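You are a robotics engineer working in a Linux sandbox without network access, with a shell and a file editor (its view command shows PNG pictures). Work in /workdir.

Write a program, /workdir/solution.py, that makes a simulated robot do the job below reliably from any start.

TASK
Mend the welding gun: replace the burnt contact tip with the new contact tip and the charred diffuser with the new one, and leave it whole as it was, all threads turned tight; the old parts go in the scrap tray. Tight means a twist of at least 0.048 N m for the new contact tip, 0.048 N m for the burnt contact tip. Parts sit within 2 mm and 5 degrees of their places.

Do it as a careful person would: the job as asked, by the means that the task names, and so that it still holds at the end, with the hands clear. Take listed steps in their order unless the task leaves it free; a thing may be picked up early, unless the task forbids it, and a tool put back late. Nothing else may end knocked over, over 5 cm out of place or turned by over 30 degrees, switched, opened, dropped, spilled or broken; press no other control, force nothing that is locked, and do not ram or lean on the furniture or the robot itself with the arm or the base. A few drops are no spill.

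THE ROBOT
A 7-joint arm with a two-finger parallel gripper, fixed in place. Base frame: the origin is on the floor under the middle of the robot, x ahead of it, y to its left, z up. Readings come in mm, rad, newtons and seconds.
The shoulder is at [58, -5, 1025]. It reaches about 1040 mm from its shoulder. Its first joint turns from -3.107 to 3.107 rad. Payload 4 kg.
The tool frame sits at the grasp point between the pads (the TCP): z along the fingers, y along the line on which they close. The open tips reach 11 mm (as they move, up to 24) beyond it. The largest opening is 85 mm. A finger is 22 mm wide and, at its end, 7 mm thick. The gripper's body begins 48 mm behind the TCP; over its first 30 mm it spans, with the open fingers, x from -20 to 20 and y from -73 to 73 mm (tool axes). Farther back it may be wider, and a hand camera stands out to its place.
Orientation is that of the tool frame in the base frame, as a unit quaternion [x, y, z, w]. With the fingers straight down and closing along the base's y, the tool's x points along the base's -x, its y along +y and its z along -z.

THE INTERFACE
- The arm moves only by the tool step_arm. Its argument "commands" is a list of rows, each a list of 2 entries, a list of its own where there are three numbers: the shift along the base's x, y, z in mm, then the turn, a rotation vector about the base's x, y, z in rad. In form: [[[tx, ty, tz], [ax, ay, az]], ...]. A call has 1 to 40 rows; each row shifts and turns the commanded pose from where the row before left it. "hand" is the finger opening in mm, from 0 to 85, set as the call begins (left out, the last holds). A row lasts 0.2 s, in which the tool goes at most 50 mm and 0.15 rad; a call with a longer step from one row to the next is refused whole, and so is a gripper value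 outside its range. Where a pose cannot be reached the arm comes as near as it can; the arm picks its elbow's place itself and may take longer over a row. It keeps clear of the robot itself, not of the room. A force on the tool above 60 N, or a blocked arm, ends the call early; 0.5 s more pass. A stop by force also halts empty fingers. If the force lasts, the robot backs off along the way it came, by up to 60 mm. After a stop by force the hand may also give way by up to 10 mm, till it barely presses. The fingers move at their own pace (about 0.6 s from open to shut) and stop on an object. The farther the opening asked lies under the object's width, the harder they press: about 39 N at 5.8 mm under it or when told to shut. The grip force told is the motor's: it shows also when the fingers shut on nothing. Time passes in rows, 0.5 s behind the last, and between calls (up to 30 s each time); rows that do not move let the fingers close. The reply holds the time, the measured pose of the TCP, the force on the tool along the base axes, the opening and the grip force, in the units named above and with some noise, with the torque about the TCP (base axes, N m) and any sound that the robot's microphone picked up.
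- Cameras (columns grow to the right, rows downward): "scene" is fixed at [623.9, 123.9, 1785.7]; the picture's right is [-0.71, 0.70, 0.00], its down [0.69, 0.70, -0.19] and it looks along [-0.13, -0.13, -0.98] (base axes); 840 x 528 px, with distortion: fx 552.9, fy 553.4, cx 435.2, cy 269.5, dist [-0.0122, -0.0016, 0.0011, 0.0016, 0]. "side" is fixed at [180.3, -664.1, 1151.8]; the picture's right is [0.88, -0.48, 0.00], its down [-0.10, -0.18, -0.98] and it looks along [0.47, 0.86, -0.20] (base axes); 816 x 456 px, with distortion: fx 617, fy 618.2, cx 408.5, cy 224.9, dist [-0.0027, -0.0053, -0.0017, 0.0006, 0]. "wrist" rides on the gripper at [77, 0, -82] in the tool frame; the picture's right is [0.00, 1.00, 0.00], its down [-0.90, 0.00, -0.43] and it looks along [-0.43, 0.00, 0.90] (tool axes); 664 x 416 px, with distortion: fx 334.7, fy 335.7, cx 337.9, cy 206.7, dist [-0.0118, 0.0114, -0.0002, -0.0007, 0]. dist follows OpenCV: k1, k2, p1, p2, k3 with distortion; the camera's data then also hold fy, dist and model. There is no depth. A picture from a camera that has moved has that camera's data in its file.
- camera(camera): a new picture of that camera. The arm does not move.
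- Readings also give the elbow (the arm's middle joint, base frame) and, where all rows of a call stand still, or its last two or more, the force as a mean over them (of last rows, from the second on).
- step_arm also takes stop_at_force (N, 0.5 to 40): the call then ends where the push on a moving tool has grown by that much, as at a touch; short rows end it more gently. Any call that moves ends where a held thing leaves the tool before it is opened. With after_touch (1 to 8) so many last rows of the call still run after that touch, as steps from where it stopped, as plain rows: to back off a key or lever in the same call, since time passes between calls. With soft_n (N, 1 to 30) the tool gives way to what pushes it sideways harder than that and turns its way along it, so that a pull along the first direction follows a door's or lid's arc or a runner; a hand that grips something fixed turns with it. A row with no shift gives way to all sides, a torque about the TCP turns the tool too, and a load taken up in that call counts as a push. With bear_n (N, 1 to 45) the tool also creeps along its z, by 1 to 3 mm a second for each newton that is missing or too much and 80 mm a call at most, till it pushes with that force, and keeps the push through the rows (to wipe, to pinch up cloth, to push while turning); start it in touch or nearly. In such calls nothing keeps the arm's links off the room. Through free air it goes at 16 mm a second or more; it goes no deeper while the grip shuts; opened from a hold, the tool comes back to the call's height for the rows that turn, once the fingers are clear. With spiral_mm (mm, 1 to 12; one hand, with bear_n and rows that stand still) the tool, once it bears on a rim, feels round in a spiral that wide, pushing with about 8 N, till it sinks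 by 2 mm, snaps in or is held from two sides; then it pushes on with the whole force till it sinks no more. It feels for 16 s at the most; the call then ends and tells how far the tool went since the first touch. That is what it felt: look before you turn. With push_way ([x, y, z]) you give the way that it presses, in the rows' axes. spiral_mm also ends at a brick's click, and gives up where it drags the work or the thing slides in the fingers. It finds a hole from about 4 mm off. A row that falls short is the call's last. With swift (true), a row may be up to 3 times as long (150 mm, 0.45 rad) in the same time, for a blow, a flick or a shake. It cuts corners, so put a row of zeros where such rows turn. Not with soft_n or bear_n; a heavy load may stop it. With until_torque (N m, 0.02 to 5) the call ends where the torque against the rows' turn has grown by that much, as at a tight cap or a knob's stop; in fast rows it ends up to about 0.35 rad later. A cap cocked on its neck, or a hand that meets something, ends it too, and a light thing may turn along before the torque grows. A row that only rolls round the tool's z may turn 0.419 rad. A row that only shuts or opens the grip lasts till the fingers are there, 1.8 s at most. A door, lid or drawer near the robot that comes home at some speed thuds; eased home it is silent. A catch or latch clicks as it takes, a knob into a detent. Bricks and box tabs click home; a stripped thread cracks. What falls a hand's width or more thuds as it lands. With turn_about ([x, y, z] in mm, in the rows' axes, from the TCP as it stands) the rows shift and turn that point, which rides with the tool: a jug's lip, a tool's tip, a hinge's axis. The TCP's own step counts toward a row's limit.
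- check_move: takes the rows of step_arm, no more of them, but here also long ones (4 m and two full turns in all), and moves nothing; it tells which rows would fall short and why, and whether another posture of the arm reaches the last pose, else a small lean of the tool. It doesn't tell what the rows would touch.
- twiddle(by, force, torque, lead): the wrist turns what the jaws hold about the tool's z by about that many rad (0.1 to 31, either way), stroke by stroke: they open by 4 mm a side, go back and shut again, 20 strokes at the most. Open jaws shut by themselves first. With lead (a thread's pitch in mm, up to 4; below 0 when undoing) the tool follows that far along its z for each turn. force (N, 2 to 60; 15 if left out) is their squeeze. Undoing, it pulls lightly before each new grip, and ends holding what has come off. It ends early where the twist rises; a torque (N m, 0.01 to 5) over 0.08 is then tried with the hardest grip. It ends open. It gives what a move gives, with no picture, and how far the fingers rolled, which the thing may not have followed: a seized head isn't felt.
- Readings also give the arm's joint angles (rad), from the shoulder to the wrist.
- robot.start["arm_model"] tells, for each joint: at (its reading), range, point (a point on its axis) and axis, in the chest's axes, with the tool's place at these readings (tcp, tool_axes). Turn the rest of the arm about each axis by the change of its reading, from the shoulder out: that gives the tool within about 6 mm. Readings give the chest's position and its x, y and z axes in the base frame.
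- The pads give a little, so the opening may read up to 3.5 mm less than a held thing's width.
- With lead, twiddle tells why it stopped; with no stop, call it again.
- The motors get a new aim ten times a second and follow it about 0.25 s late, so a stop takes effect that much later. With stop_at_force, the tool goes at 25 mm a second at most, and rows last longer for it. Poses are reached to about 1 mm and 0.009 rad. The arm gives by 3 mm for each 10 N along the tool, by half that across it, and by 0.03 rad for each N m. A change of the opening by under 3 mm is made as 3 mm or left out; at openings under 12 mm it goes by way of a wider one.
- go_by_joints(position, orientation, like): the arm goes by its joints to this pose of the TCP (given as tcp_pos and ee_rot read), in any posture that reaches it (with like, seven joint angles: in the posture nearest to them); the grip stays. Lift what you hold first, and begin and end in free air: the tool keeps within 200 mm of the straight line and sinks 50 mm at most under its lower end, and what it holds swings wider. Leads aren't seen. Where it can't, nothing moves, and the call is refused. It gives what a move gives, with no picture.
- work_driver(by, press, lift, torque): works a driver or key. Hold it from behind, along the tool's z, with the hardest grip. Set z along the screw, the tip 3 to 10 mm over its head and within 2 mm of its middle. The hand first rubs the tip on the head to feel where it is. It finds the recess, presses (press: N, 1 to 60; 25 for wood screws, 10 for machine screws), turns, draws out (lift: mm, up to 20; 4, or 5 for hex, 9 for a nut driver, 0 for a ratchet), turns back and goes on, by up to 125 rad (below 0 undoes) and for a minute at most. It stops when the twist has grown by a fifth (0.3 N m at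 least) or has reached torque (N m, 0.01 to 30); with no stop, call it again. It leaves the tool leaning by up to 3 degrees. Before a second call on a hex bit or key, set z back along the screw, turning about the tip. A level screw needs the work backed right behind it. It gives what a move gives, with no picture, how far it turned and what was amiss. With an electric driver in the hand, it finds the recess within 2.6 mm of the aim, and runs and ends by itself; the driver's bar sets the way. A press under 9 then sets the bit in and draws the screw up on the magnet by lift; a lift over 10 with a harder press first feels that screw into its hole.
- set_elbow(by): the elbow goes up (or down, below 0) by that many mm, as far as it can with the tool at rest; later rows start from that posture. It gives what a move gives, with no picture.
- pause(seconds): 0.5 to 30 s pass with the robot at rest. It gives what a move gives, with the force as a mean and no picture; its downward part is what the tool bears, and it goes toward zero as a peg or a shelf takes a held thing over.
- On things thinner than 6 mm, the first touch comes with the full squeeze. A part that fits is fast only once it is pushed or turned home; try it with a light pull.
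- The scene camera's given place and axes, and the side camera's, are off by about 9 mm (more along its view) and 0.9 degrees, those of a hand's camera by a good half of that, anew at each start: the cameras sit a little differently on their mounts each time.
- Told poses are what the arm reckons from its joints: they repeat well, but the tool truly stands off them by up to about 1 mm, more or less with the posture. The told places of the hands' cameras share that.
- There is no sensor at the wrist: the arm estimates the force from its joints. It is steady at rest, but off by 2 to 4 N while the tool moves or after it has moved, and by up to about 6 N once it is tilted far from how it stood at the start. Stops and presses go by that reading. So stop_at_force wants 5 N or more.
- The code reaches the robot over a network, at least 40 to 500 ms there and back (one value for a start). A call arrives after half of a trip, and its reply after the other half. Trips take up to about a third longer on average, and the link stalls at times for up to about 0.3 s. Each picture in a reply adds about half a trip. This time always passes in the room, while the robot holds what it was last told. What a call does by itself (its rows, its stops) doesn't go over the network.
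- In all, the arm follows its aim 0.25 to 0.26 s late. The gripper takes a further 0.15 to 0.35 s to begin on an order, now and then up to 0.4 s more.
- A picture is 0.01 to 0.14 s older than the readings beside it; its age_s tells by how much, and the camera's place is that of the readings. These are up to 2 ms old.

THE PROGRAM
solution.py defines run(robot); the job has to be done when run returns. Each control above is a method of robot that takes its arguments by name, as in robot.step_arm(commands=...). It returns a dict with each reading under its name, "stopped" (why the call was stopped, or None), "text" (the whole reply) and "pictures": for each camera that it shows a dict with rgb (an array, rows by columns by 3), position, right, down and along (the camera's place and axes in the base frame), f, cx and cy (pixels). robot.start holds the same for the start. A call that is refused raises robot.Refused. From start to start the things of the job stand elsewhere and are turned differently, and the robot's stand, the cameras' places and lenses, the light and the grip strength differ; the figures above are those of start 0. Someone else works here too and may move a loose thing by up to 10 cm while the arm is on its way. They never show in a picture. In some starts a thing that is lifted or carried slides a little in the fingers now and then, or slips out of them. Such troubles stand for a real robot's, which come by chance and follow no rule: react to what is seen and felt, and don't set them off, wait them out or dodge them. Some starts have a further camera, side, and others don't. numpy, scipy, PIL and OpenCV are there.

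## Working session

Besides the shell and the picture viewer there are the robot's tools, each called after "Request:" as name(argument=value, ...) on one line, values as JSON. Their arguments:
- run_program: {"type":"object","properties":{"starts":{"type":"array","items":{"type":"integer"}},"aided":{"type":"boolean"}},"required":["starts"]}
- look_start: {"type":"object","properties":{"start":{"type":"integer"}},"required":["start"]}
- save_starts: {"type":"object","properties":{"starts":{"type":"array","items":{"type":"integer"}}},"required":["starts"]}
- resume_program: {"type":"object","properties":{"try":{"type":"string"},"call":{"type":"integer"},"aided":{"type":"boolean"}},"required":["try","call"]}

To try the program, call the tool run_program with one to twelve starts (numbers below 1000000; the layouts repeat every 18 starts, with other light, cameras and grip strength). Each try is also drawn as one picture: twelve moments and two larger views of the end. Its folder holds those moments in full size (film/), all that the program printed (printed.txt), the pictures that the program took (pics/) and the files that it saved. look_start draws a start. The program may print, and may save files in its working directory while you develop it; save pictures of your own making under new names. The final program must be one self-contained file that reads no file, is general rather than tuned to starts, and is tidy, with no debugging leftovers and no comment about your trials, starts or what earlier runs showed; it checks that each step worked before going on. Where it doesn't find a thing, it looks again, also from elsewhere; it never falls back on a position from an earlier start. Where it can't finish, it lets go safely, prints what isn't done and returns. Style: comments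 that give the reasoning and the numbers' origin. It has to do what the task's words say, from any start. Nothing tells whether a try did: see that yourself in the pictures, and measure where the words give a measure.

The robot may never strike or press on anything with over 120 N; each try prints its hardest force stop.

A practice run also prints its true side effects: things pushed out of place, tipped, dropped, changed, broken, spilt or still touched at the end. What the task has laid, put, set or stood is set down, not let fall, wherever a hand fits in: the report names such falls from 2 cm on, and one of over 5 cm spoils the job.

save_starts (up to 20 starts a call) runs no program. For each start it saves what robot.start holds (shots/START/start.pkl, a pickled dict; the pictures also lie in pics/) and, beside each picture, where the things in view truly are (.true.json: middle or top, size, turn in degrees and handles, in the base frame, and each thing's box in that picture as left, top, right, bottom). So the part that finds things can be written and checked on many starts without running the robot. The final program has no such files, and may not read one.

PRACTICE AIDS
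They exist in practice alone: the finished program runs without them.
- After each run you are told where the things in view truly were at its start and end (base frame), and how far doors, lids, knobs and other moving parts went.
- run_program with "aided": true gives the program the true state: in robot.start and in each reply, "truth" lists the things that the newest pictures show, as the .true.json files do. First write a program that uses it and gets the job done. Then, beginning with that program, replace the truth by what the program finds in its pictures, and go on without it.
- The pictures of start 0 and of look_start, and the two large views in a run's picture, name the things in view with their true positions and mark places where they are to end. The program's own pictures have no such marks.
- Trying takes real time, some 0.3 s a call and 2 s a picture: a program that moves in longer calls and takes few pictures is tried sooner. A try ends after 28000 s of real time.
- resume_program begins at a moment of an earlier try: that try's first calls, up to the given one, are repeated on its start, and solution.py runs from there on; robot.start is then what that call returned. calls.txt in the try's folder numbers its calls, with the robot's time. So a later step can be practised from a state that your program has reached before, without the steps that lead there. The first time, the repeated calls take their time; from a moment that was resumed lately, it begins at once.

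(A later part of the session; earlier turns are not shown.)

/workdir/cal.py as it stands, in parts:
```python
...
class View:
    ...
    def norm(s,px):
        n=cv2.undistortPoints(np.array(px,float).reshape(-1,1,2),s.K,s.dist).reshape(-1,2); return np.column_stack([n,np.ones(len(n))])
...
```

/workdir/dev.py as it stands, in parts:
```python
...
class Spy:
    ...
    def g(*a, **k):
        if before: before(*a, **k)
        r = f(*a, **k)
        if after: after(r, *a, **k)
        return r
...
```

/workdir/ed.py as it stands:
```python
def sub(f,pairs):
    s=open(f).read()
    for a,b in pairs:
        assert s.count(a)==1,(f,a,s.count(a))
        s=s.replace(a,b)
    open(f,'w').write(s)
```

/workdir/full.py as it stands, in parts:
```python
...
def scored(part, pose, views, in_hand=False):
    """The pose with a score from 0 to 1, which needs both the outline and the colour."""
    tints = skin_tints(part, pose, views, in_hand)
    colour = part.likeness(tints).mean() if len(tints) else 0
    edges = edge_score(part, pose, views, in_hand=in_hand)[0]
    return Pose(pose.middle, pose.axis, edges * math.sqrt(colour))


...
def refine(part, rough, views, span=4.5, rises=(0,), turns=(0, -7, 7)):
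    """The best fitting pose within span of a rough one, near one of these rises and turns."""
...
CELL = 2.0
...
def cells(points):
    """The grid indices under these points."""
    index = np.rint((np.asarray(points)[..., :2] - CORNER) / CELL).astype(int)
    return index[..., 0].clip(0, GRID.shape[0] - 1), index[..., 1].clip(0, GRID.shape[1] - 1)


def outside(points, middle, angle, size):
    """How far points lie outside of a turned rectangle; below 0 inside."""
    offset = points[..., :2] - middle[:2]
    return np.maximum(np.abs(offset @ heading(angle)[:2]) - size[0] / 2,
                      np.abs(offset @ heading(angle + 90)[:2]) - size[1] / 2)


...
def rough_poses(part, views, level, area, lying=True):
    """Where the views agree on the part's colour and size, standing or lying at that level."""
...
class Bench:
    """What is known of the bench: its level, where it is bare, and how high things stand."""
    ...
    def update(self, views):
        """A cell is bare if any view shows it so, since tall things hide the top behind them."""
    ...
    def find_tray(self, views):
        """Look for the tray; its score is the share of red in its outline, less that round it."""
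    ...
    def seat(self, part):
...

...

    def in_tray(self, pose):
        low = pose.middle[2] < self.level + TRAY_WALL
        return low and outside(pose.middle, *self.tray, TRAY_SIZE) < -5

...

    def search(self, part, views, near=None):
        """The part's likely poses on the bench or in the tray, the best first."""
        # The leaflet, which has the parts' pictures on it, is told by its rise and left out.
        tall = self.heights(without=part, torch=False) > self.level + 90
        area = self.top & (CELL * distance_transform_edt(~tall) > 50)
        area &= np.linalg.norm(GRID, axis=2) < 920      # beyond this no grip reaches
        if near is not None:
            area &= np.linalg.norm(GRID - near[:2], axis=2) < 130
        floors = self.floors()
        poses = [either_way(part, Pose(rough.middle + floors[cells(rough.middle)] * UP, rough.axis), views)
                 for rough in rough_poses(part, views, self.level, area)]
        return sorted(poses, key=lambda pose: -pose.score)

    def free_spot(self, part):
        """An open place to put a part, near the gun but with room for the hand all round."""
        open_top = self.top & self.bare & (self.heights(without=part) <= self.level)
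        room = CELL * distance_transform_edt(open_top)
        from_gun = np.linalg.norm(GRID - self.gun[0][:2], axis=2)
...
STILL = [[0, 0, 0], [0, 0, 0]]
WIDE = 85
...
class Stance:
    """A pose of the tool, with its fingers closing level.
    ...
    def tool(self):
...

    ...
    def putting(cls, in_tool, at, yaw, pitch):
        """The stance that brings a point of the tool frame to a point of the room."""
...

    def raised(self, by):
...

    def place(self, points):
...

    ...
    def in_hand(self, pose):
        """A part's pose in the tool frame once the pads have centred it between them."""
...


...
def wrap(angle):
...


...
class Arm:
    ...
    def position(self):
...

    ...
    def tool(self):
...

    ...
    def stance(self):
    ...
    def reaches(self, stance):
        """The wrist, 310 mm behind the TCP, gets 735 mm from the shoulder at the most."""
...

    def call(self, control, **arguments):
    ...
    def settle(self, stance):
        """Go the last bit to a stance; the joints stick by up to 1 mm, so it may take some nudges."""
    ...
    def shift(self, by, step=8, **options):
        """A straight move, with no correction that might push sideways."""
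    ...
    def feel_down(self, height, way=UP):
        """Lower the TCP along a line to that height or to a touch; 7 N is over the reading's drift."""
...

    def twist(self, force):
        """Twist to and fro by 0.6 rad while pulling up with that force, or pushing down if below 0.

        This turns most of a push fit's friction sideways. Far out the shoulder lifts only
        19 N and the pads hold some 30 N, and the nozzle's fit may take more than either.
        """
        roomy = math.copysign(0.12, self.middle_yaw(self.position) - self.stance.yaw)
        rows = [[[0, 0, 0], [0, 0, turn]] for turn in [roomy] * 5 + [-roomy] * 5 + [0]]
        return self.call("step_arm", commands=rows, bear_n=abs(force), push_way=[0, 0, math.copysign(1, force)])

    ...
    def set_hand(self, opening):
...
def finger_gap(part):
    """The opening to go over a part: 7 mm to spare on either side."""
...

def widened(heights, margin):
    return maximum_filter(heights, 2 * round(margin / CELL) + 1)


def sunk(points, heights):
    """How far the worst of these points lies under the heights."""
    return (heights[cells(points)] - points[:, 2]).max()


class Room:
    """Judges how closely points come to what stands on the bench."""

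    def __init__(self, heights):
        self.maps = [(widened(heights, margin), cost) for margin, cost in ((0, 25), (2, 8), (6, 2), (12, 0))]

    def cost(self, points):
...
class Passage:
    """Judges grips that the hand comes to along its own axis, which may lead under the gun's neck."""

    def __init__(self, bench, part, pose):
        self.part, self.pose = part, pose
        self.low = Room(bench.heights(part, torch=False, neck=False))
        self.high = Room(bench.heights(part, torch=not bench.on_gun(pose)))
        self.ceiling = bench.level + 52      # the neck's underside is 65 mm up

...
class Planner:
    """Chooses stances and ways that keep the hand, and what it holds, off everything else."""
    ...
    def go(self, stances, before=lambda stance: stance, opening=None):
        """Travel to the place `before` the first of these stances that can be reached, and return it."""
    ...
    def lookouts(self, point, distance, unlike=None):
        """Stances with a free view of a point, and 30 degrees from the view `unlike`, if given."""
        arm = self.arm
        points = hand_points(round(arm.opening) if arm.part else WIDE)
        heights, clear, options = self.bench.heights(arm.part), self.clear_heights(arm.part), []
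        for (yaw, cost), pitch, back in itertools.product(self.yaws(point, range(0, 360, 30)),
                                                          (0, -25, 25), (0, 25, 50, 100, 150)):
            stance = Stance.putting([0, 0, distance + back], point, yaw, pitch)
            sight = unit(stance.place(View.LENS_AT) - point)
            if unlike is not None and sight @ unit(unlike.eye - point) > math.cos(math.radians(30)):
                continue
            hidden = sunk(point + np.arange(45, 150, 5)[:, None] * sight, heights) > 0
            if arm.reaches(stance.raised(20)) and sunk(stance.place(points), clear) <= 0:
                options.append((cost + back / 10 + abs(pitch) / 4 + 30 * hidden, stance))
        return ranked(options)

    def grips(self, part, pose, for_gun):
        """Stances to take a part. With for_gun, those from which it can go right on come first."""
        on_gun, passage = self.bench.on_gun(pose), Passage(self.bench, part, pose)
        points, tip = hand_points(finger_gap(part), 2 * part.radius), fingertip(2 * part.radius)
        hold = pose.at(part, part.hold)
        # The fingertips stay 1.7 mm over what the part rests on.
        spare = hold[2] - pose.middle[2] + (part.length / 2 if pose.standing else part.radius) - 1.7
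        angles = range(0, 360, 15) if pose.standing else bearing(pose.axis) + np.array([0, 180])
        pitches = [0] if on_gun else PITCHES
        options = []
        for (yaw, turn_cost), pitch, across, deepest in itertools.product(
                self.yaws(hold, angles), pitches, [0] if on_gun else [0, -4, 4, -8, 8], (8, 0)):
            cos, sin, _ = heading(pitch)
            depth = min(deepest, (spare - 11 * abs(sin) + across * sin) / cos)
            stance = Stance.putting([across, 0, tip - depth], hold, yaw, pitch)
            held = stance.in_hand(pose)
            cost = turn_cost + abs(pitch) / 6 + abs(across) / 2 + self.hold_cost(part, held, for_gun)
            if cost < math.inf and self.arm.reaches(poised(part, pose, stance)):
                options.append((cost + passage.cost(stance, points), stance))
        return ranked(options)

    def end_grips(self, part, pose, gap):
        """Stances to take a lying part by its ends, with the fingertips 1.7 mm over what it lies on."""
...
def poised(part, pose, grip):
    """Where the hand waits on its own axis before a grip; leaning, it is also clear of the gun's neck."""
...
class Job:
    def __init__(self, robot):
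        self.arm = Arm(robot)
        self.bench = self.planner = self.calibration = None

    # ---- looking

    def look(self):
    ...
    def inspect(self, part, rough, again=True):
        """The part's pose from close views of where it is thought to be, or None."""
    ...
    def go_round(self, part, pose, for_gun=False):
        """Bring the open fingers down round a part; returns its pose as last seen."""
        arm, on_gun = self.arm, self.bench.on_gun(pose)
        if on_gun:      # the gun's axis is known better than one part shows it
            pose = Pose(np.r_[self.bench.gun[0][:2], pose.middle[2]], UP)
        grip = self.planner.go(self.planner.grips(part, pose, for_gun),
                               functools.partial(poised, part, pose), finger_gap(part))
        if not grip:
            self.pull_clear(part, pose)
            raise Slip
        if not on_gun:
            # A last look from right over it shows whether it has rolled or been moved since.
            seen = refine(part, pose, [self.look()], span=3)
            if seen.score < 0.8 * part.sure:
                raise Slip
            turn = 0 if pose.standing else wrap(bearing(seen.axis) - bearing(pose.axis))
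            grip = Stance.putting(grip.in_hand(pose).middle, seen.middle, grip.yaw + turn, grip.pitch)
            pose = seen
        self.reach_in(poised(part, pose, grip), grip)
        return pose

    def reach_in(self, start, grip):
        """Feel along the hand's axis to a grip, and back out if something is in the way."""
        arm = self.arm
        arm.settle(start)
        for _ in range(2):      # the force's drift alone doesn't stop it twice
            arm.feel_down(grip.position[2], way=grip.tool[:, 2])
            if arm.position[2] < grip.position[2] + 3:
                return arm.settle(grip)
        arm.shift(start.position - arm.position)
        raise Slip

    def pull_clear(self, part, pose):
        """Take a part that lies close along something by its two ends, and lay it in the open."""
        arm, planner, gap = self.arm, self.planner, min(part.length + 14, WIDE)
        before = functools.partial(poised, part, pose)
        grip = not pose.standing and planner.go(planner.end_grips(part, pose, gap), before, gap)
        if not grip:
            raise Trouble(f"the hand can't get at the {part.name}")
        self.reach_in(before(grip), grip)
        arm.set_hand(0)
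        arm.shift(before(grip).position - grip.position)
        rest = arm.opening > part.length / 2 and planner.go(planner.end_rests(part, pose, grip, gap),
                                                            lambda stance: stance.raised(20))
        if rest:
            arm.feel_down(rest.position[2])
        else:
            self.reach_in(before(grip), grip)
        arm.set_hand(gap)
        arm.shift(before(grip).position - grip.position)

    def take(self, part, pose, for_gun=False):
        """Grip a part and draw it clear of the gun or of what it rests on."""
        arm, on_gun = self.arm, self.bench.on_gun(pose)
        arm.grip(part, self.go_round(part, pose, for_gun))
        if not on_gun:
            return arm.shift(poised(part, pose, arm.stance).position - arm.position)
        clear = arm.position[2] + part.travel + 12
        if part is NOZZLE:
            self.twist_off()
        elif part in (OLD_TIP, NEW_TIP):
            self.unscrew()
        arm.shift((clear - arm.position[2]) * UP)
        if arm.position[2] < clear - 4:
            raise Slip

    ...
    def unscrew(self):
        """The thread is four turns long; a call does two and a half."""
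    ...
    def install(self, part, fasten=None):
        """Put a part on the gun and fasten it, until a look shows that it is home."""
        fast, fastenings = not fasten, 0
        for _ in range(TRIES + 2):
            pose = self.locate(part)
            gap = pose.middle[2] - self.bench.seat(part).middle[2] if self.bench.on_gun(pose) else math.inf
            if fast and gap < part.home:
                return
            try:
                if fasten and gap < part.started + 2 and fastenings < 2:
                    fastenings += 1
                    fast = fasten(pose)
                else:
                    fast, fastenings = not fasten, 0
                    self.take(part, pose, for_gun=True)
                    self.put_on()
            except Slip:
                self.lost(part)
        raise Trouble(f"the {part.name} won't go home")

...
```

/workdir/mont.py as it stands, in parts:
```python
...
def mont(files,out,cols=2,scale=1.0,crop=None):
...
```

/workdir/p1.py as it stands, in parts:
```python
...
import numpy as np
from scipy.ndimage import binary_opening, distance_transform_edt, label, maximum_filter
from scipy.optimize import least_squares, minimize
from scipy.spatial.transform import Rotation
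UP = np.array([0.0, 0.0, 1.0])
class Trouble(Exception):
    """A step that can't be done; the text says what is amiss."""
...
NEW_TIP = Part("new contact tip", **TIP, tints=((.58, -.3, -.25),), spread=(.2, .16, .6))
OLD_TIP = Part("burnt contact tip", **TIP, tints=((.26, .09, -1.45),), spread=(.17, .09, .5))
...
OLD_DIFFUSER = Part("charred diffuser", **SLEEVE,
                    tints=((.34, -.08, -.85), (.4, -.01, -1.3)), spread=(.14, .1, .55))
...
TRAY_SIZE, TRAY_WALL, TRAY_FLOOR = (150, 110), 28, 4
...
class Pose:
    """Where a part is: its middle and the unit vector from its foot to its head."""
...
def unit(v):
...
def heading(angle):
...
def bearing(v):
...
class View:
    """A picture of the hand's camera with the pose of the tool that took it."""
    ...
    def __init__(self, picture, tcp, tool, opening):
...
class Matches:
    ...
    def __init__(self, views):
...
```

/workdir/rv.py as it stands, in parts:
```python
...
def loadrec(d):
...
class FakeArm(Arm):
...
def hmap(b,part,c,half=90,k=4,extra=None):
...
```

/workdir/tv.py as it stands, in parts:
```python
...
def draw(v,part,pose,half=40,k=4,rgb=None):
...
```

View /workdir/runs/026_start36/film.png

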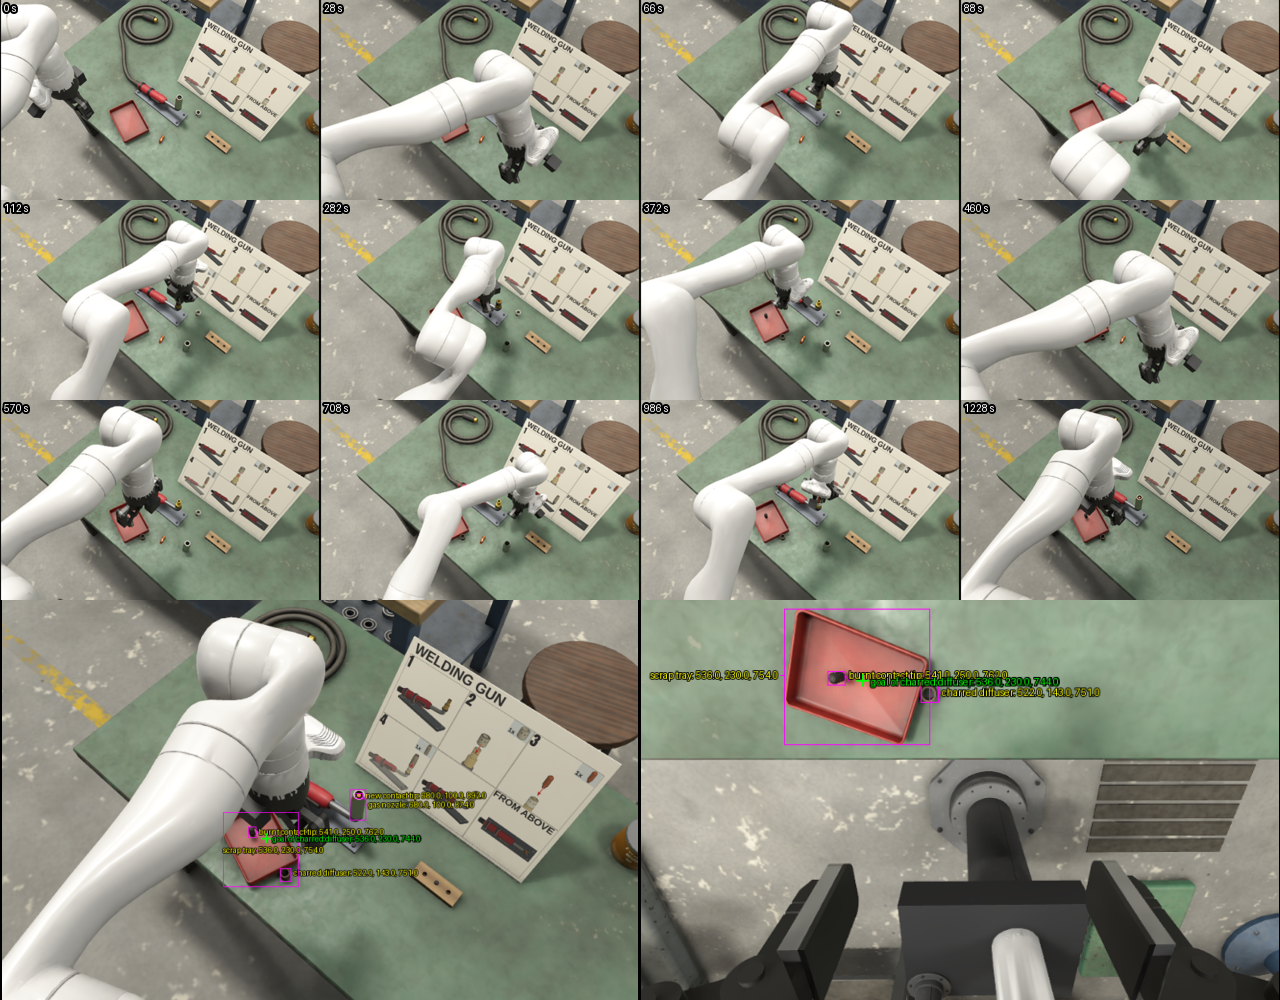

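```bash
cd /workdir && tail -25 runs/026_start36/log.txt | cut -c1-250; for s in 37 40; do echo == $s; grep -n "charred\|burnt\|DROPPED\|LOST\|put_in_tray\|thud" runs/026_start$s/log.txt | cut -c1-230 | head -42; done
```

```text
put_on #448 1103s
   in hand gas nozzle 102 exp [-0.9  0.  18. ] -0.0 got [-1.   0.  18.5] -0.5 0.39 true [-0.5 -0.4 17.8] 0
  carry -> (array([681. ,  99.5, 892.4]), 150, 1) [ 0.1  0.8 -0.   0.8  0.   1.5 -0.7]
   #453 1114s step_arm {'stop_at_force': 7} [681.2, 99.4, 905.6] F [3.0, 0.1, -0.8] w 25.2 stopped in row 22: touch
   #454 1117s step_arm {'bear_n': 12} [681.5, 99.2, 899.5] F [-3.8, -1.7, 10.0] w 25.2 
   refine gas nozzle [103, 104] [680.6  99.6 881.1] d [ 0.6 -0.6  7.1] 0.37  err [ 0.6 -0.4 -0.9] tilt 1
  inspect gas nozzle -> (array([680.6,  99.6, 881.1]), '0.37', ' err [ 0.6 -0.4 -0.9] tilt 1')
press_home #463 1131s
  grip gas nozzle [680.1 100.3 899.4] yaw 240 pitch 0 w 25.2 f 49 [-0.2 -0.  18.3] -0
   #470 1146s step_arm {'bear_n': 14} [680.0, 100.2, 893.4] F [-0.6, -0.1, 12.7] w 25.2 
   #471 1149s step_arm {'bear_n': 17} [680.2, 100.4, 890.8] F [-1.0, -2.1, 16.9] w 25.2 heard: snap
   #472 1152s step_arm {'bear_n': 17} [680.3, 100.9, 889.3] F [-2.7, -0.7, 17.6] w 25.2 
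   refine gas nozzle [105, 106] [680.  100.3 874.1] d [0.  0.2 0.1] 0.38  err [-0.   0.3  0.1] tilt 0
  inspect gas nozzle -> (array([680. , 100.3, 874.1]), '0.38', ' err [-0.   0.3  0.1] tilt 0')
remove #481 1166s burnt contact tip
   search burnt contact tip [107, 108] [([541.0, 250.0, 762.0], 'S1', (0.5)), ([665.0, 259.0, 754.0], 'L95', (0.26)), ([537.0, 243.0, 750.0], 'L-113', (0.2))] 
  inspect burnt contact tip -> (array([540.9, 250.2, 762. ]), '0.50', ' err [-0.1  0.2 -0. ] tilt 0')
remove #487 1176s charred diffuser
LOOK_OVER #487 1176s
   search charred diffuser [109, 110, 111, 112, 113, 114] [([521.0, 146.0, 749.0], 'L-84', (0.4)), ([521.0, 145.0, 751.0], 'S1', (0.33)), ([689.0, -128.0, 751.0], 'S1', (0.16))] 
   search charred diffuser [115, 116] [([522.0, 143.0, 751.0], 'S1', (0.42)), ([521.0, 145.0, 749.0], 'L-75', (0.29)), ([541.0, 259.0, 753.0], 'L-146', (0.22))] 
  inspect charred diffuser -> (array([521.7, 143.1, 751. ]), '0.42', ' err [-0.3  0.1 -0. ] tilt 0')
take #511 1221s charred diffuser
pull_clear #511 1221s charred diffuser
withdraw #511 1221s
== 37
10:  DROPPED gas nozzle [564.2 105.3 922.6]
11:   #34 67s step_arm {'hand': 45.0} [557.9, 102.2, 904.0] F [-0.3, 0.5, 2.2] w 45.7 heard: thud
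12:LOST #34 67s gas nozzle
20:remove #69 133s burnt contact tip
21:take #69 133s burnt contact tip
22:  grip burnt contact tip [629.9 150.3 912.5] yaw 75 pitch 0 w 11.9 f 41 [ 0.2 -0.  20.2] 0
25:  grip burnt contact tip [630.7 149.3 922.4] yaw 375 pitch -0 w 11.9 f 41 [ 0.1  0.  20. ] -0
26:put_in_tray #78 282s
27:   in hand burnt contact tip 20 exp [ 0.1  0.  20. ] -0.0 got [-0.1  0.  19.8] 1.5 0.49 true [ 0.7  0.4 19.6] 0
30:   search burnt contact tip [21, 22] [([472.0, 368.0, 762.0], 'S1', (0.44)), ([378.0, 308.0, 746.0], 'L91', (0.18)), ([468.0, 362.0, 750.0], 'L58', (0.16))] 
31:  inspect burnt contact tip -> (array([471.6, 368. , 762.3]), '0.44', ' err [-0.4 -1.   0.3] tilt 0')
32:remove #95 306s charred diffuser
33:take #95 306s charred diffuser
34:  grip charred diffuser [629.8 149.8 885.4] yaw 240 pitch -0 w 18.7 f 41 [ 0.3  0.  16.1] 0
35:put_in_tray #104 322s
36:  DROPPED charred diffuser [612.6 171.3 963.4]
37:   #107 326s step_arm {'hand': 39.0} [595.7, 191.4, 962.3] F [1.1, -0.4, 0.5] w 38.9 heard: thud, thud
38:LOST #107 326s charred diffuser
40:   search charred diffuser [23, 24] [([501.0, 270.0, 754.0], 'L-109', (0.06)), ([508.0, 266.0, 755.0], 'S1', (0.05)), ([618.0, 321.0, 759.0], 'S1', (0.05))] 
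41:  inspect charred diffuser -> None
43:   search charred diffuser [25, 26, 27, 28, 29, 30] [([562.0, -19.0, 751.0], 'S1', (0.18)), ([562.0, -19.0, 751.0], 'S1', (0.18)), ([562.0, -17.0, 750.0], 'L101', (0.15))] 
44:   search charred diffuser [31, 32] [([642.0, -81.0, 750.0], 'L-5', (0.22)), ([643.0, 1.0, 750.0], 'L1', (0.17)), ([642.0, -35.0, 750.0], 'L0', (0.15))] 
45:  inspect charred diffuser -> None
47:   search charred diffuser [33, 34, 35, 36, 37, 38, 39] [([769.0, -70.0, 751.0], 'S1', (0.22)), ([562.0, -19.0, 751.0], 'S1', (0.18)), ([562.0, -24.0, 751.0], 'S1', (0.17))] 
48:   search charred diffuser [40, 41] [([770.0, -68.0, 751.0], 'S1', (0.18)), ([662.0, -80.0, 750.0], 'L89', (0.17)), ([642.0, -79.0, 750.0], 'L89', (0.17))] 
49:  inspect charred diffuser -> None
50:   search charred diffuser [42, 43] [([658.0, -79.0, 750.0], 'L88', (0.23)), ([642.0, -45.0, 750.0], 'L0', (0.2)), ([642.0, 1.0, 750.0], 'L-1', (0.19))] 
51:  inspect charred diffuser -> None
52:   refine charred diffuser [44, 45] [629.8 150.2 862.4] d [-0.4  0.3 -6.8] 0.02  err [244.8 291.2 852.4] tilt 90
53:  inspect charred diffuser -> None
61:  DROPPED new diffuser [584.2 160.4 954.4]
62:   #202 482s step_arm {'hand': 39.0} [607.5, 155.9, 971.5] F [-1.1, 0.2, 1.0] w 39.2 heard: thud
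63:LOST #202 482s new diffuser
88:  DROPPED new contact tip [582.4 155.4 962.4]
89:   #288 629s step_arm {'hand': 32} [586.3, 157.1, 964.3] F [0.9, 0.2, 0.1] w 31.7 heard: thud
90:LOST #288 629s new contact tip
133:remove #435 1028s burnt contact tip
134:   search burnt contact tip [90, 91] [([472.0, 368.0, 762.0], 'S1', (0.44)), ([379.0, 331.0, 746.0], 'L91', (0.17)), ([380.0, 304.0, 758.0], 'S1', (0.15))] 
135:  inspect burnt contact tip -> (array([471.8, 368.1, 762.3]), '0.44', ' err [-0.2 -0.9  0.3] tilt 0')
136:remove #441 1037s charred diffuser
138:   search charred diffuser [92, 93, 94, 95, 96, 97] [([639.0, 1.0, 751.0], 'S1', (0.17)), ([639.0, -80.0, 751.0], 'S1', (0.16)), ([659.0, 1.0, 751.0], 'S1', (0.15))] 
139:   search charred diffuser [98, 99] [([641.0, -80.0, 750.0], 'L91', (0.18)), ([657.0, -81.0, 750.0], 'L175', (0.17)), ([657.0, 1.0, 750.0], 'L177', (0.16))] 
== 40
11:  DROPPED gas nozzle [563.4 277.9 816.4]
12:LOST #33 76s gas nozzle
18:remove #48 100s burnt contact tip
19:take #48 100s burnt contact tip
20:  grip burnt contact tip [679.8 199.5 913.3] yaw 270 pitch 0 w 11.9 f 46 [-0.1  0.  21.4] -0
23:  grip burnt contact tip [679.9 199.6 923.1] yaw 370 pitch -1 w 11.9 f 47 [-0.1 -0.  21.2] -0
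24:put_in_tray #61 266s
25:  DROPPED burnt contact tip [576.  407.6 914.6]
26:   #64 273s step_arm {'hand': 32} [563.1, 433.6, 912.6] F [1.5, -1.2, -0.8] w 31.6 heard: thud
27:LOST #64 273s burnt contact tip
29:   search burnt contact tip [13, 14] [([576.0, 407.0, 762.0], 'S1', (0.49)), ([587.0, 399.0, 750.0], 'L144', (0.29)), ([684.0, 406.0, 746.0], 'L86', (0.28))] 
30:  inspect burnt contact tip -> (array([576.1, 407.2, 761.9]), '0.49', ' err [ 0.1 -0.8 -0.1] tilt 0')
31:remove #73 288s charred diffuser
32:take #73 288s charred diffuser
33:  grip charred diffuser [680.3 199.8 885.9] yaw 270 pitch -0 w 18.7 f 47 [-0.4 -0.  17. ] 0
34:put_in_tray #87 314s
35:  DROPPED charred diffuser [640.6 277.8 917.9]
36:   #90 320s step_arm {'hand': 39.0} [628.2, 303.8, 917.2] F [2.0, -1.2, 0.1] w 38.8 heard: thud
37:LOST #90 320s charred diffuser
38:   #91 322s step_arm {'hand': 33.0} [628.2, 303.9, 917.4] F [1.0, -2.0, -0.7] w 32.6 heard: thud, thud
40:   search charred diffuser [15, 16] [([585.0, 191.0, 751.0], 'S1', (0.14)), ([609.0, 405.0, 751.0], 'S-1', (0.12)), ([567.0, 296.0, 751.0], 'S1', (0.11))] 
41:  inspect charred diffuser -> None
43:   search charred diffuser [17, 18, 19, 20, 21, 22] [([562.0, 295.0, 751.0], 'S1', (0.23)), ([717.0, 110.0, 751.0], 'S1', (0.15)), ([716.0, 107.0, 751.0], 'S1', (0.14))] 
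44:   search charred diffuser [23, 24] [([573.0, 418.0, 755.0], 'S1', (0.16)), ([549.0, 352.0, 751.0], 'S1', (0.12)), ([614.0, 409.0, 751.0], 'S-1', (0.12))] 
45:  inspect charred diffuser -> None
46:   search charred diffuser [25, 26] [([705.0, 49.0, 749.0], 'L-90', (0.22)), ([691.0, 49.0, 749.0], 'L90', (0.19)), ([708.0, 4.0, 749.0], 'L-0', (0.15))] 
47:  inspect charred diffuser -> None
49:   search charred diffuser [27, 28, 29, 30, 31, 32, 33] [([562.0, 295.0, 751.0], 'S1', (0.18)), ([681.0, 427.0, 749.0], 'L174', (0.14)), ([584.0, 190.0, 751.0], 'S1', (0.13))] 
50:   search charred diffuser [34, 35] [([575.0, 412.0, 753.0], 'L-57', (0.22)), ([585.0, 191.0, 751.0], 'S1', (0.14)), ([585.0, 191.0, 751.0], 'S1', (0.14))] 
51:  inspect charred diffuser -> None
52:   refine charred diffuser [36, 37] [680.2 199.2 863.4] d [ 0.2 -0.2 -5.5] 0.00  err [167.2 830.2 853.4] tilt 90
53:  inspect charred diffuser -> None
61:  DROPPED new diffuser [594.9 192.5 880.4]
62:   #184 495s step_arm {'hand': 39.0} [599.5, 192.5, 903.8] F [2.4, -1.7, -1.6] w 38.8 heard: thud
63:LOST #184 495s new diffuser
127:remove #386 1010s burnt contact tip
128:   search burnt contact tip [68, 69] [([576.0, 407.0, 762.0], 'S1', (0.44)), ([670.0, 401.0, 758.0], 'S1', (0.24)), ([678.0, 380.0, 754.0], 'L167', (0.23))] 
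129:  inspect burnt contact tip -> (array([576.3, 407.2, 761.9]), '0.44', ' err [ 0.3 -0.8 -0.1] tilt 0')
130:remove #392 1020s charred diffuser
132:   search charred diffuser [70, 71, 72, 73, 74, 75] [([692.0, -32.0, 749.0], 'L-5', (0.23)), ([708.0, -31.0, 749.0], 'L95', (0.18)), ([686.0, 51.0, 751.0], 'S1', (0.17))] 
133:   search charred diffuser [76, 77] [([691.0, -30.0, 749.0], 'L-88', (0.19)), ([708.0, 50.0, 749.0], 'L178', (0.17)), ([691.0, -3.0, 749.0], 'L90', (0.15))] 
134:  inspect charred diffuser -> None
```

```bash
cd /workdir && cat > a16.py <<'E'
from rv import *
R,V=loadrec('runs/026_start36')
ims=[]
for i in (19,20,27,28,29,30,31,38,39,42,43,44):
    v=V[i]; p=Pose(np.array([522,143,751.]),UP)
    im=draw(v,OLD_DIFFUSER,p,50,3); ims.append(im)
    print(i, v.eye, scored(OLD_DIFFUSER,p,[v]).score)
print(R['bench'])
import inspect; print(inspect.getsource(mont)); print(inspect.getsource(draw))
E
python a16.py
```

```text
19 [673.39 174.92 891.27] 0.1984711976485843
20 [526.79 206.22 916.66] 0.11616162186292825
27 [525.38  69.06 889.86] 0.44237785955547204
28 [599.41 150.65 889.58] 0.3193367423680226
29 [552.63 204.71 885.43] 0.03789905821557342
30 [552.73 204.61 892.13] 0.048950044441418594
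31 [585.92 100.34 892.4 ] 0.363370769312937
38 [517.22 223.66 889.94] 0.07588135469468213
39 [597.89 149.3  890.42] 0.31561434746238903
42 [525.13  65.73 891.76] 0.408377010491345
43 [599.87 146.39 891.03] 0.3449308521250957
44 [552.57 204.93 886.31] 0.0393769786774563
(np.float64(739.9724225742158), (array([679.95, 100.13, 739.97]), 88), (array([534.  , 230.  , 739.97]), 70))
def mont(files,out,cols=2,scale=1.0,crop=None):
    ims=[]
    for f in files:
        im=cv2.imread(f) if isinstance(f,str) else f
        if crop: im=im[crop[1]:crop[3],crop[0]:crop[2]]
        im=cv2.resize(im,None,fx=scale,fy=scale,interpolation=cv2.INTER_CUBIC)
        if isinstance(f,str): cv2.putText(im,'/'.join(f.split('/')[-2:])[-28:],(3,12),0,0.4,(0,255,255),1)
        ims.append(im)
    h=max(i.shape[0] for i in ims); w=max(i.shape[1] for i in ims)
    ims=[cv2.copyMakeBorder(i,0,h-i.shape[0],0,w-i.shape[1],0) for i in ims]
    while len(ims)%cols: ims.append(np.zeros_like(ims[0]))
    cv2.imwrite(out,np.vstack([np.hstack(ims[i:i+cols]) for i in range(0,len(ims),cols)]))

def draw(v,part,pose,half=40,k=4,rgb=None):
    c=v.project(pose.middle).round().astype(int); im=cv2.copyMakeBorder((v.rgb if rgb is None else rgb)[...,::-1].copy(),200,200,200,200,0)
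    c=np.clip(c,-100,[760,510]); im=cv2.resize(im[c[1]+200-half:c[1]+200+half,c[0]+200-half:c[0]+200+half],None,fx=k,fy=k,interpolation=cv2.INTER_CUBIC)
    for u in v.project(outline(part,pose,v.eye)[0]):
        cv2.circle(im,tuple(((u-c+half+.5)*k-.5).round().astype(int).tolist()),1,(0,255,255),-1)
    return im
```

```bash
cd /workdir && grep -l "left the tool" runs/*/log.txt runs/*/printed.txt runs/*/calls.txt 2>/dev/null | head -40; echo; for f in $(grep -l "left the tool" runs/*/log.txt); do echo == $f; grep -B3 -A5 "left the tool" $f | cut -c1-220; done | head -120
```

```text
runs/024_start36/log.txt
runs/025_start42/log.txt
runs/025_start45/log.txt
runs/010_start9/printed.txt
runs/021_start27/printed.txt
runs/021_start28/printed.txt
runs/024_start36/printed.txt
runs/025_start42/printed.txt
runs/025_start45/printed.txt

== runs/024_start36/log.txt
  grip gas nozzle [680.1 100.4 892.1] yaw 270 pitch -0 w 25.2 f 49 [-0.2 -0.  18.3] 0
   #29 62s step_arm {'bear_n': 16} [680.4, 100.4, 911.9] F [1.2, 0.1, -1.2] w 25.2 heard: pop
park #30 65s
   #32 70s step_arm {} [602.4, -15.4, 816.5] F [1.6, 2.3, 0.8] w 0.0 stopped in row 16: the held thing left the tool
LOST #32 70s gas nozzle
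   #34 74s pause {'seconds': 2} [602.3, -15.3, 816.1] F [1.5, 0.5, 0.8] w 38.9 
   search gas nozzle [9, 10] [([604.0, 46.0, 752.0], 'L81', (0.2)), ([602.0, 38.0, 778.0], 'S1', (0.1)), ([598.0, 87.0, 778.0], 'S1', (0.09))] 
  inspect gas nozzle -> None
LOOK_OVER #41 84s
== runs/025_start42/log.txt
   refine burnt contact tip [14] [497.2  82.3 745.6] d [0.  0.1 0. ] 0.47  err [ 0.2  0.3 -0.4] tilt 90
  grip burnt contact tip [493.7  80.4 765.7] yaw 203 pitch -0 w 12.1 f 38 [ 3.8 -0.  20.2] -90
put_in_tray #86 290s
   #88 292s step_arm {} [474.0, 119.3, 838.4] F [-0.4, -1.0, 0.3] w 0.0 stopped in row 5: the held thing left the tool
LOST #88 292s burnt contact tip
   #90 296s pause {'seconds': 2} [473.8, 119.2, 838.2] F [-0.2, -1.4, 0.5] w 26.1 
   search burnt contact tip [15, 16] [([493.0, 78.0, 746.0], 'L-151', (0.39)), ([562.0, 179.0, 766.0], 'S1', (0.21)), ([502.0, 87.0, 758.0], 'S1', (0.2))] 
   search burnt contact tip [17, 18] [([493.0, 77.0, 746.0], 'L-151', (0.37)), ([491.0, 76.0, 758.0], 'S-1', (0.24)), ([503.0, 111.0, 758.0], 'S1', (0.1))] 
== runs/025_start45/log.txt
   refine gas nozzle [34] [510.6 122.6 777.8] d [ 0.2 -0.1  0. ] 0.38  err [-0.4 -0.4 -0.2] tilt 0
  grip gas nozzle [510.5 122.5 796. ] yaw 240 pitch 0 w 25.3 f 45 [ 0.2  0.  18.2] -0
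put_on #207 620s
   #209 622s step_arm {} [560.7, 92.3, 920.4] F [-1.9, -1.4, 0.4] w 0.0 stopped in row 7: the held thing left the tool
LOST #209 622s gas nozzle
   #211 626s pause {'seconds': 2} [560.6, 92.4, 920.2] F [-2.0, -1.3, 0.5] w 38.7 
   search gas nozzle [35, 36] [([469.0, 177.0, 752.0], 'L29', (0.27)), ([471.0, 171.0, 778.0], 'S1', (0.09)), ([653.0, 111.0, 786.0], 'S1', (0.04))] 
  inspect gas nozzle -> None
LOOK_OVER #219 639s
```

```bash
cd /workdir && cat > a17.py <<'E'
from rv import *
import sys
R,V=loadrec('runs/026_start36')
level,gun,tray=R['bench']
b=Bench(V[:6],level); b.gun=gun; 
b.update(V[109:115]); b.find_tray(V[109:115]); print(b.tray, V[115].T.get('scrap tray'))
b.update(V[115:117])
p=Pose(np.array([521.7,143.1,751.]),UP); b.parts[OLD_DIFFUSER]=p
b.parts[OLD_TIP]=Pose(np.array([541,250,762.]),UP)
pl=Planner(FakeArm(V[116]),b)
print([(g.position,g.yaw,g.pitch) for g in pl.grips(OLD_DIFFUSER,p,False)][:5])
im=hmap(b,OLD_DIFFUSER,p.middle,120,5)
R2,V2=loadrec('runs/026_start42')
level,gun,tray=R2['bench']
b=Bench(V2[:6],level); b.gun=gun; b.update(V2[14:20]); b.find_tray(V2[14:20]); b.update(V2[20:22]); print(b.tray,V2[20].T.get('scrap tray'),V2[20].T.get('burnt contact tip'))
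p=Pose(np.array([531.9,119.3,745.4]),heading(17)); b.parts[OLD_TIP]=p
im2=hmap(b,OLD_TIP,p.middle,120,5)
mont([im,im2,draw(V2[20],OLD_TIP,p,100,3),draw(V2[21],OLD_TIP,p,100,3)],'v/a.png',2)
E
python a17.py
```

```text
(array([534.  , 230.  , 739.97]), 70) {'name': 'scrap tray', 'centre': [536.0, 230.0, 754.0], 'size': [150.0, 110.0, 28.0], 'yaw': -111.0, 'tilt': 0, 'foot_top_z': [740.0, 768.0]}
[]
(array([446.  , 174.  , 739.41]), 110) {'name': 'scrap tray', 'centre': [446.0, 172.0, 754.0], 'size': [150.0, 110.0, 28.0], 'yaw': -70.0, 'tilt': 0, 'foot_top_z': [740.0, 768.0]} {'name': 'burnt contact tip', 'centre': [534.0, 121.0, 749.0], 'size': [12.0, 12.0, 36.0], 'yaw': 139.0, 'tilt': 69, 'foot_top_z': [735.0, 764.0]}
```

View /workdir/v/a.png

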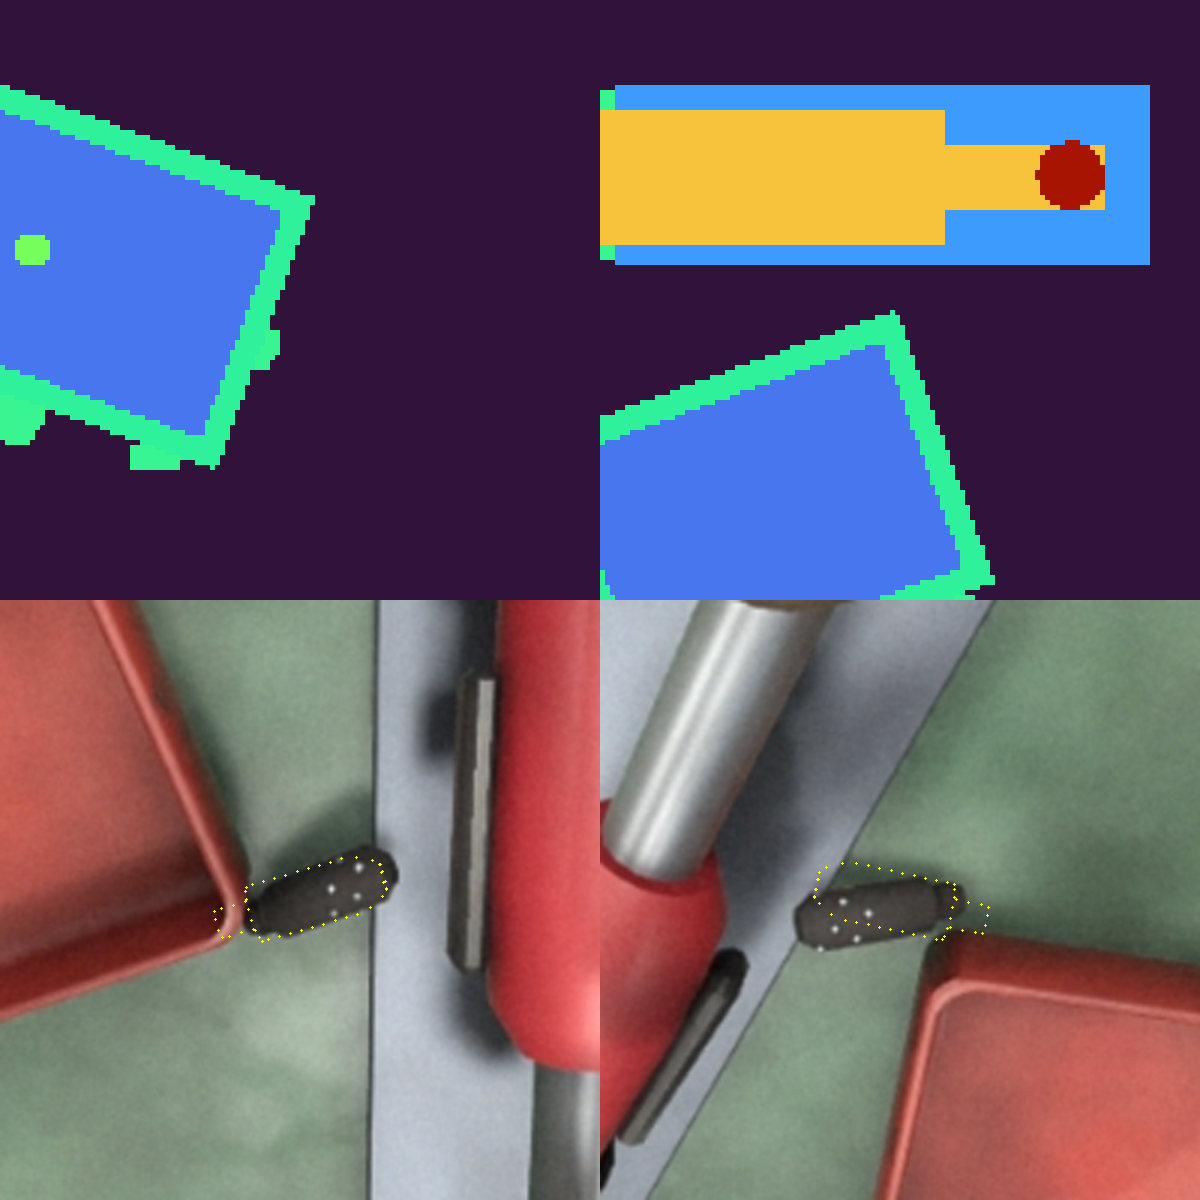

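```bash
cd /workdir && cp full.py good_026.py && cat > e3.py <<'E'
from ed import sub
sub('p1.py',[("from scipy.ndimage import binary_opening, distance_transform_edt, label, maximum_filter\n",
"from scipy.ndimage import binary_opening, distance_transform_edt, label, maximum_filter, minimum_filter\n")])
sub('p2.py',[
('''                 for rough in rough_poses(part, views, self.level, area)]
        return sorted(poses, key=lambda pose: -pose.score)
''','''                 for rough in rough_poses(part, views, self.level, area)]
        # The two old parts look much alike: a place that another part fitted better is taken.
        others = [pose for other, pose in self.parts.items() if other != part]
        poses = [pose for pose in poses if not any(
            other.score > pose.score and np.linalg.norm(other.middle - pose.middle) < 12 for other in others)]
        return sorted(poses, key=lambda pose: -pose.score)
'''),
('''    def search(self, part, views, near=None):
''','''    def hides(self, point, eye, heights):
        """Whether the tray's wall or something taller stands between a part and an eye."""
        if self.tray:
            foot = np.r_[point[:2], self.level]
            rim = foot + (eye - foot) * (TRAY_WALL + 10) / (eye - foot)[2]
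            if outside(foot, *self.tray, TRAY_SIZE) * outside(rim, *self.tray, TRAY_SIZE) < 0:
                return True
        return sunk(point + np.arange(45, 150, 5)[:, None] * unit(eye - point), heights) > 0

    def search(self, part, views, near=None):
'''),
('''def outside(points, middle, angle, size):
''','''def sunk(points, heights):
    """How far the worst of these points lies under the heights."""
    return (heights[cells(points)] - points[:, 2]).max()


def outside(points, middle, angle, size):
'''),
])
sub('p3.py',[
('''def widened(heights, margin):
    return maximum_filter(heights, 2 * round(margin / CELL) + 1)


def sunk(points, heights):
    """How far the worst of these points lies under the heights."""
    return (heights[cells(points)] - points[:, 2]).max()
''','''def widened(heights, margin):
    """The heights with every thing wider by a margin, or narrower if that is below 0."""
    return (maximum_filter if margin > 0 else minimum_filter)(heights, 2 * round(abs(margin) / CELL) + 1)
'''),
('''    def __init__(self, heights):
        self.maps = [(widened(heights, margin), cost) for margin, cost in ((0, 25), (2, 8), (6, 2), (12, 0))]
''','''    def __init__(self, heights, slack=0):
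        self.maps = [(widened(heights, margin - slack), cost)
                     for margin, cost in ((0, 25), (2, 8), (6, 2), (12, 0))]
'''),
('''    def __init__(self, bench, part, pose):
        self.part, self.pose = part, pose
        self.low = Room(bench.heights(part, torch=False, neck=False))
''','''    def __init__(self, bench, part, pose, slack=0):
        self.part, self.pose = part, pose
        self.low = Room(bench.heights(part, torch=False, neck=False), slack)
'''),
('''            sight = unit(stance.place(View.LENS_AT) - point)
            if unlike is not None and sight @ unit(unlike.eye - point) > math.cos(math.radians(30)):
                continue
            hidden = sunk(point + np.arange(45, 150, 5)[:, None] * sight, heights) > 0
            if arm.reaches(stance.raised(20)) and sunk(stance.place(points), clear) <= 0:
                options.append((cost + back / 10 + abs(pitch) / 4 + 30 * hidden, stance))
''','''            eye = stance.place(View.LENS_AT)
            if unlike and unit(eye - point) @ unit(unlike.eye - point) > math.cos(math.radians(30)):
                continue
            if arm.reaches(stance.raised(20)) and sunk(stance.place(points), clear) <= 0:
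                cost += back / 10 + abs(pitch) / 4 + 30 * self.bench.hides(point, eye, heights)
                options.append((cost, stance))
'''),
('''    def grips(self, part, pose, for_gun):
        """Stances to take a part. With for_gun, those from which it can go right on come first."""
        on_gun, passage = self.bench.on_gun(pose), Passage(self.bench, part, pose)
''','''    def grips(self, part, pose, for_gun, slack=0):
        """Stances to take a part. With for_gun, those from which it can go right on come first."""
        bench = self.bench
        on_gun, passage, heights = bench.on_gun(pose), Passage(bench, part, pose, slack), bench.heights(part)
'''),
('''            if cost < math.inf and self.arm.reaches(poised(part, pose, stance)):
                options.append((cost + passage.cost(stance, points), stance))
''','''            if cost < math.inf and self.arm.reaches(start := poised(part, pose, stance)):
                blind = not on_gun and bench.hides(pose.middle, start.place(View.LENS_AT), heights)
                options.append((cost + 10 * blind + passage.cost(stance, points), stance))
'''),
('''        self.bench = self.planner = self.calibration = None
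''','''        self.bench = self.planner = self.calibration = None
        self.balks = 0       # how many grips in a row have met something on their way
'''),
('''        grip = self.planner.go(self.planner.grips(part, pose, for_gun),
                               functools.partial(poised, part, pose), finger_gap(part))
        if not grip:
            self.pull_clear(part, pose)
            raise Slip
        if not on_gun:
            # A last look from right over it shows whether it has rolled or been moved since.
            seen = refine(part, pose, [self.look()], span=3)
            if seen.score < 0.8 * part.sure:
                raise Slip
            turn = 0 if pose.standing else wrap(bearing(seen.axis) - bearing(pose.axis))
            grip = Stance.putting(grip.in_hand(pose).middle, seen.middle, grip.yaw + turn, grip.pitch)
            pose = seen
        self.reach_in(poised(part, pose, grip), grip)
        return pose

    def reach_in(self, start, grip):
        """Feel along the hand's axis to a grip, and back out if something is in the way."""
        arm = self.arm
        arm.settle(start)
        for _ in range(2):      # the force's drift alone doesn't stop it twice
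            arm.feel_down(grip.position[2], way=grip.tool[:, 2])
            if arm.position[2] < grip.position[2] + 3:
                return arm.settle(grip)
        arm.shift(start.position - arm.position)
        raise Slip

    def pull_clear(self, part, pose):
        """Take a part that lies close along something by its two ends, and lay it in the open."""
        arm, planner, gap = self.arm, self.planner, min(part.length + 14, WIDE)
        before = functools.partial(poised, part, pose)
        grip = not pose.standing and planner.go(planner.end_grips(part, pose, gap), before, gap)
        if not grip:
            raise Trouble(f"the hand can't get at the {part.name}")
        self.reach_in(before(grip), grip)
''','''        grip = self.approach(part, pose, planner.grips(part, pose, for_gun), finger_gap(part))
        if not grip and not pose.standing and self.pull_clear(part, pose):
            raise Slip
        # The map draws things some 4 mm too wide, so a place that seems too tight is tried by feel.
        grip = grip or self.approach(part, pose, planner.grips(part, pose, for_gun, 4), finger_gap(part))
        if not grip:
            raise Trouble(f"the hand can't get at the {part.name}")
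        if not on_gun:
            # A last look from right over it shows whether it has rolled or been moved since.
            view = self.look()
            seen = refine(part, pose, [view], span=3)
            if seen.score > 0.8 * part.sure:
                turn = 0 if pose.standing else wrap(bearing(seen.axis) - bearing(pose.axis))
                grip = Stance.putting(grip.in_hand(pose).middle, seen.middle, grip.yaw + turn, grip.pitch)
                pose = seen
            elif not bench.hides(pose.middle, view.eye, bench.heights(without=part)):
                raise Slip
        self.reach_in(poised(part, pose, grip), grip)
        return pose

    def approach(self, part, pose, grips, opening):
        """Poise the hand before the best of these grips; each balk passes over two more of them."""
        return self.planner.go(grips[2 * self.balks:], functools.partial(poised, part, pose), opening)

    def reach_in(self, start, grip):
        """Feel along the hand's axis to a grip, and back out if something is in the way."""
        arm = self.arm
        arm.settle(start)
        for _ in range(2):      # the force's drift alone doesn't stop it twice
            arm.feel_down(grip.position[2], way=grip.tool[:, 2])
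            if arm.position[2] < grip.position[2] + 3:
                self.balks = 0
                return arm.settle(grip)
        self.balks += 1
        arm.shift(start.position - arm.position)
        raise Slip

    def pull_clear(self, part, pose):
        """Take a part that lies close along something by its two ends, and lay it in the open."""
        arm, planner, gap = self.arm, self.planner, min(part.length + 14, WIDE)
        before = functools.partial(poised, part, pose)
        grip = self.approach(part, pose, planner.end_grips(part, pose, gap), gap)
        if not grip:
            return False
        self.reach_in(before(grip), grip)
'''),
('''        arm.set_hand(gap)
        arm.shift(before(grip).position - grip.position)

''','''        arm.set_hand(gap)
        arm.shift(before(grip).position - grip.position)
        return True

'''),
('''        arm, on_gun = self.arm, self.bench.on_gun(pose)
        if on_gun:      # the gun's axis is known better than one part shows it
            pose = Pose(np.r_[self.bench.gun[0][:2], pose.middle[2]], UP)
''','''        bench, planner, on_gun = self.bench, self.planner, self.bench.on_gun(pose)
        if on_gun:      # the gun's axis is known better than one part shows it
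            pose = Pose(np.r_[bench.gun[0][:2], pose.middle[2]], UP)
'''),
('''        elif part in (OLD_TIP, NEW_TIP):
            self.unscrew()
''','''        elif part in (OLD_TIP, NEW_TIP) and not (self.bench.gap(part, pose) > part.home and arm.lifts()):
            self.unscrew()
'''),
('''    def twist(self, force):
''','''    def lifts(self):
        """Whether what is held follows a light pull. A thing that is fast gives only by the arm's 2.4 mm."""
        start = self.position
        self.call("step_arm", commands=[STILL] * 5, bear_n=8, push_way=[0, 0, 1])
        if self.position[2] > start[2] + 6:
            return True
        self.shift(start - self.position)
        return False

    def twist(self, force):
'''),
('''            gap = pose.middle[2] - self.bench.seat(part).middle[2] if self.bench.on_gun(pose) else math.inf
''','''            gap = self.bench.gap(part, pose)
'''),
])
sub('p2.py',[
('''    def in_tray(self, pose):
''','''    def gap(self, part, pose):
        """How far a part has still to go down to its seat."""
        return pose.middle[2] - self.seat(part).middle[2] if self.on_gun(pose) else math.inf

    def in_tray(self, pose):
''')])
E
python e3.py && sh mk.sh && python -m pyflakes full.py
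cat > a17.py <<'E'
from rv import *
R,V=loadrec('runs/026_start36')
level,gun,tray=R['bench']
b=Bench(V[:6],level); b.gun=gun; 
b.update(V[109:115]); b.find_tray(V[109:115])
b.update(V[115:117])
p=Pose(np.array([521.7,143.1,751.]),UP); b.parts[OLD_DIFFUSER]=p
b.parts[OLD_TIP]=Pose(np.array([541,250,762.]),UP)
pl=Planner(FakeArm(V[116]),b)
for s in (0,4):
    t=time.time(); G=pl.grips(OLD_DIFFUSER,p,False,s); print(s,len(G),[(g.position,round(g.yaw),g.pitch) for g in G][:6], time.time()-t)
print([(g.place(View.LENS_AT),round(g.yaw),g.pitch) for g in pl.lookouts(p.middle,60)][:6])
R2,V2=loadrec('runs/026_start42')
level,gun,tray=R2['bench']
b=Bench(V2[:6],level); b.gun=gun; b.update(V2[14:20]); b.find_tray(V2[14:20]); b.update(V2[20:22])
p=Pose(np.array([531.9,119.3,745.4]),heading(17)); b.parts[OLD_TIP]=p
pl=Planner(FakeArm(V2[21]),b)
for s in (0,4):
    t=time.time(); G=pl.grips(OLD_TIP,p,False,s); print(s,len(G),[(g.position,round(g.yaw),g.pitch) for g in G][:6], time.time()-t)
E
python a17.py
```

```text
0 0 [] 1.1003892421722412
4 115 [(array([519.63, 135.37, 767.36]), 75, 0), (array([518.66, 131.75, 767.82]), 255, -12), (array([518.66, 131.75, 767.82]), 75, 12), (array([519.63, 135.37, 767.36]), 255, 0), (array([521.7 , 139.52, 767.82]), 270, -12), (array([521.7 , 139.52, 767.82]), 90, 12)] 1.0113747119903564
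[(array([598.7, 143.1, 893. ]), 180, 0), (array([588.38, 104.6 , 893.  ]), 150, 0), (array([560.2 ,  76.42, 893.  ]), 120, 0), (array([521.7,  66.1, 893. ]), 90, 0), (array([455.02, 181.6 , 893.  ]), 330, 0), (array([483.2 ,  76.42, 893.  ]), 60, 0)]
0 0 [] 0.0991511344909668
4 1 [(array([526.11, 117.53, 767.99]), 197, -24)] 0.09702444076538086
python3.13: No module named pyflakes
```

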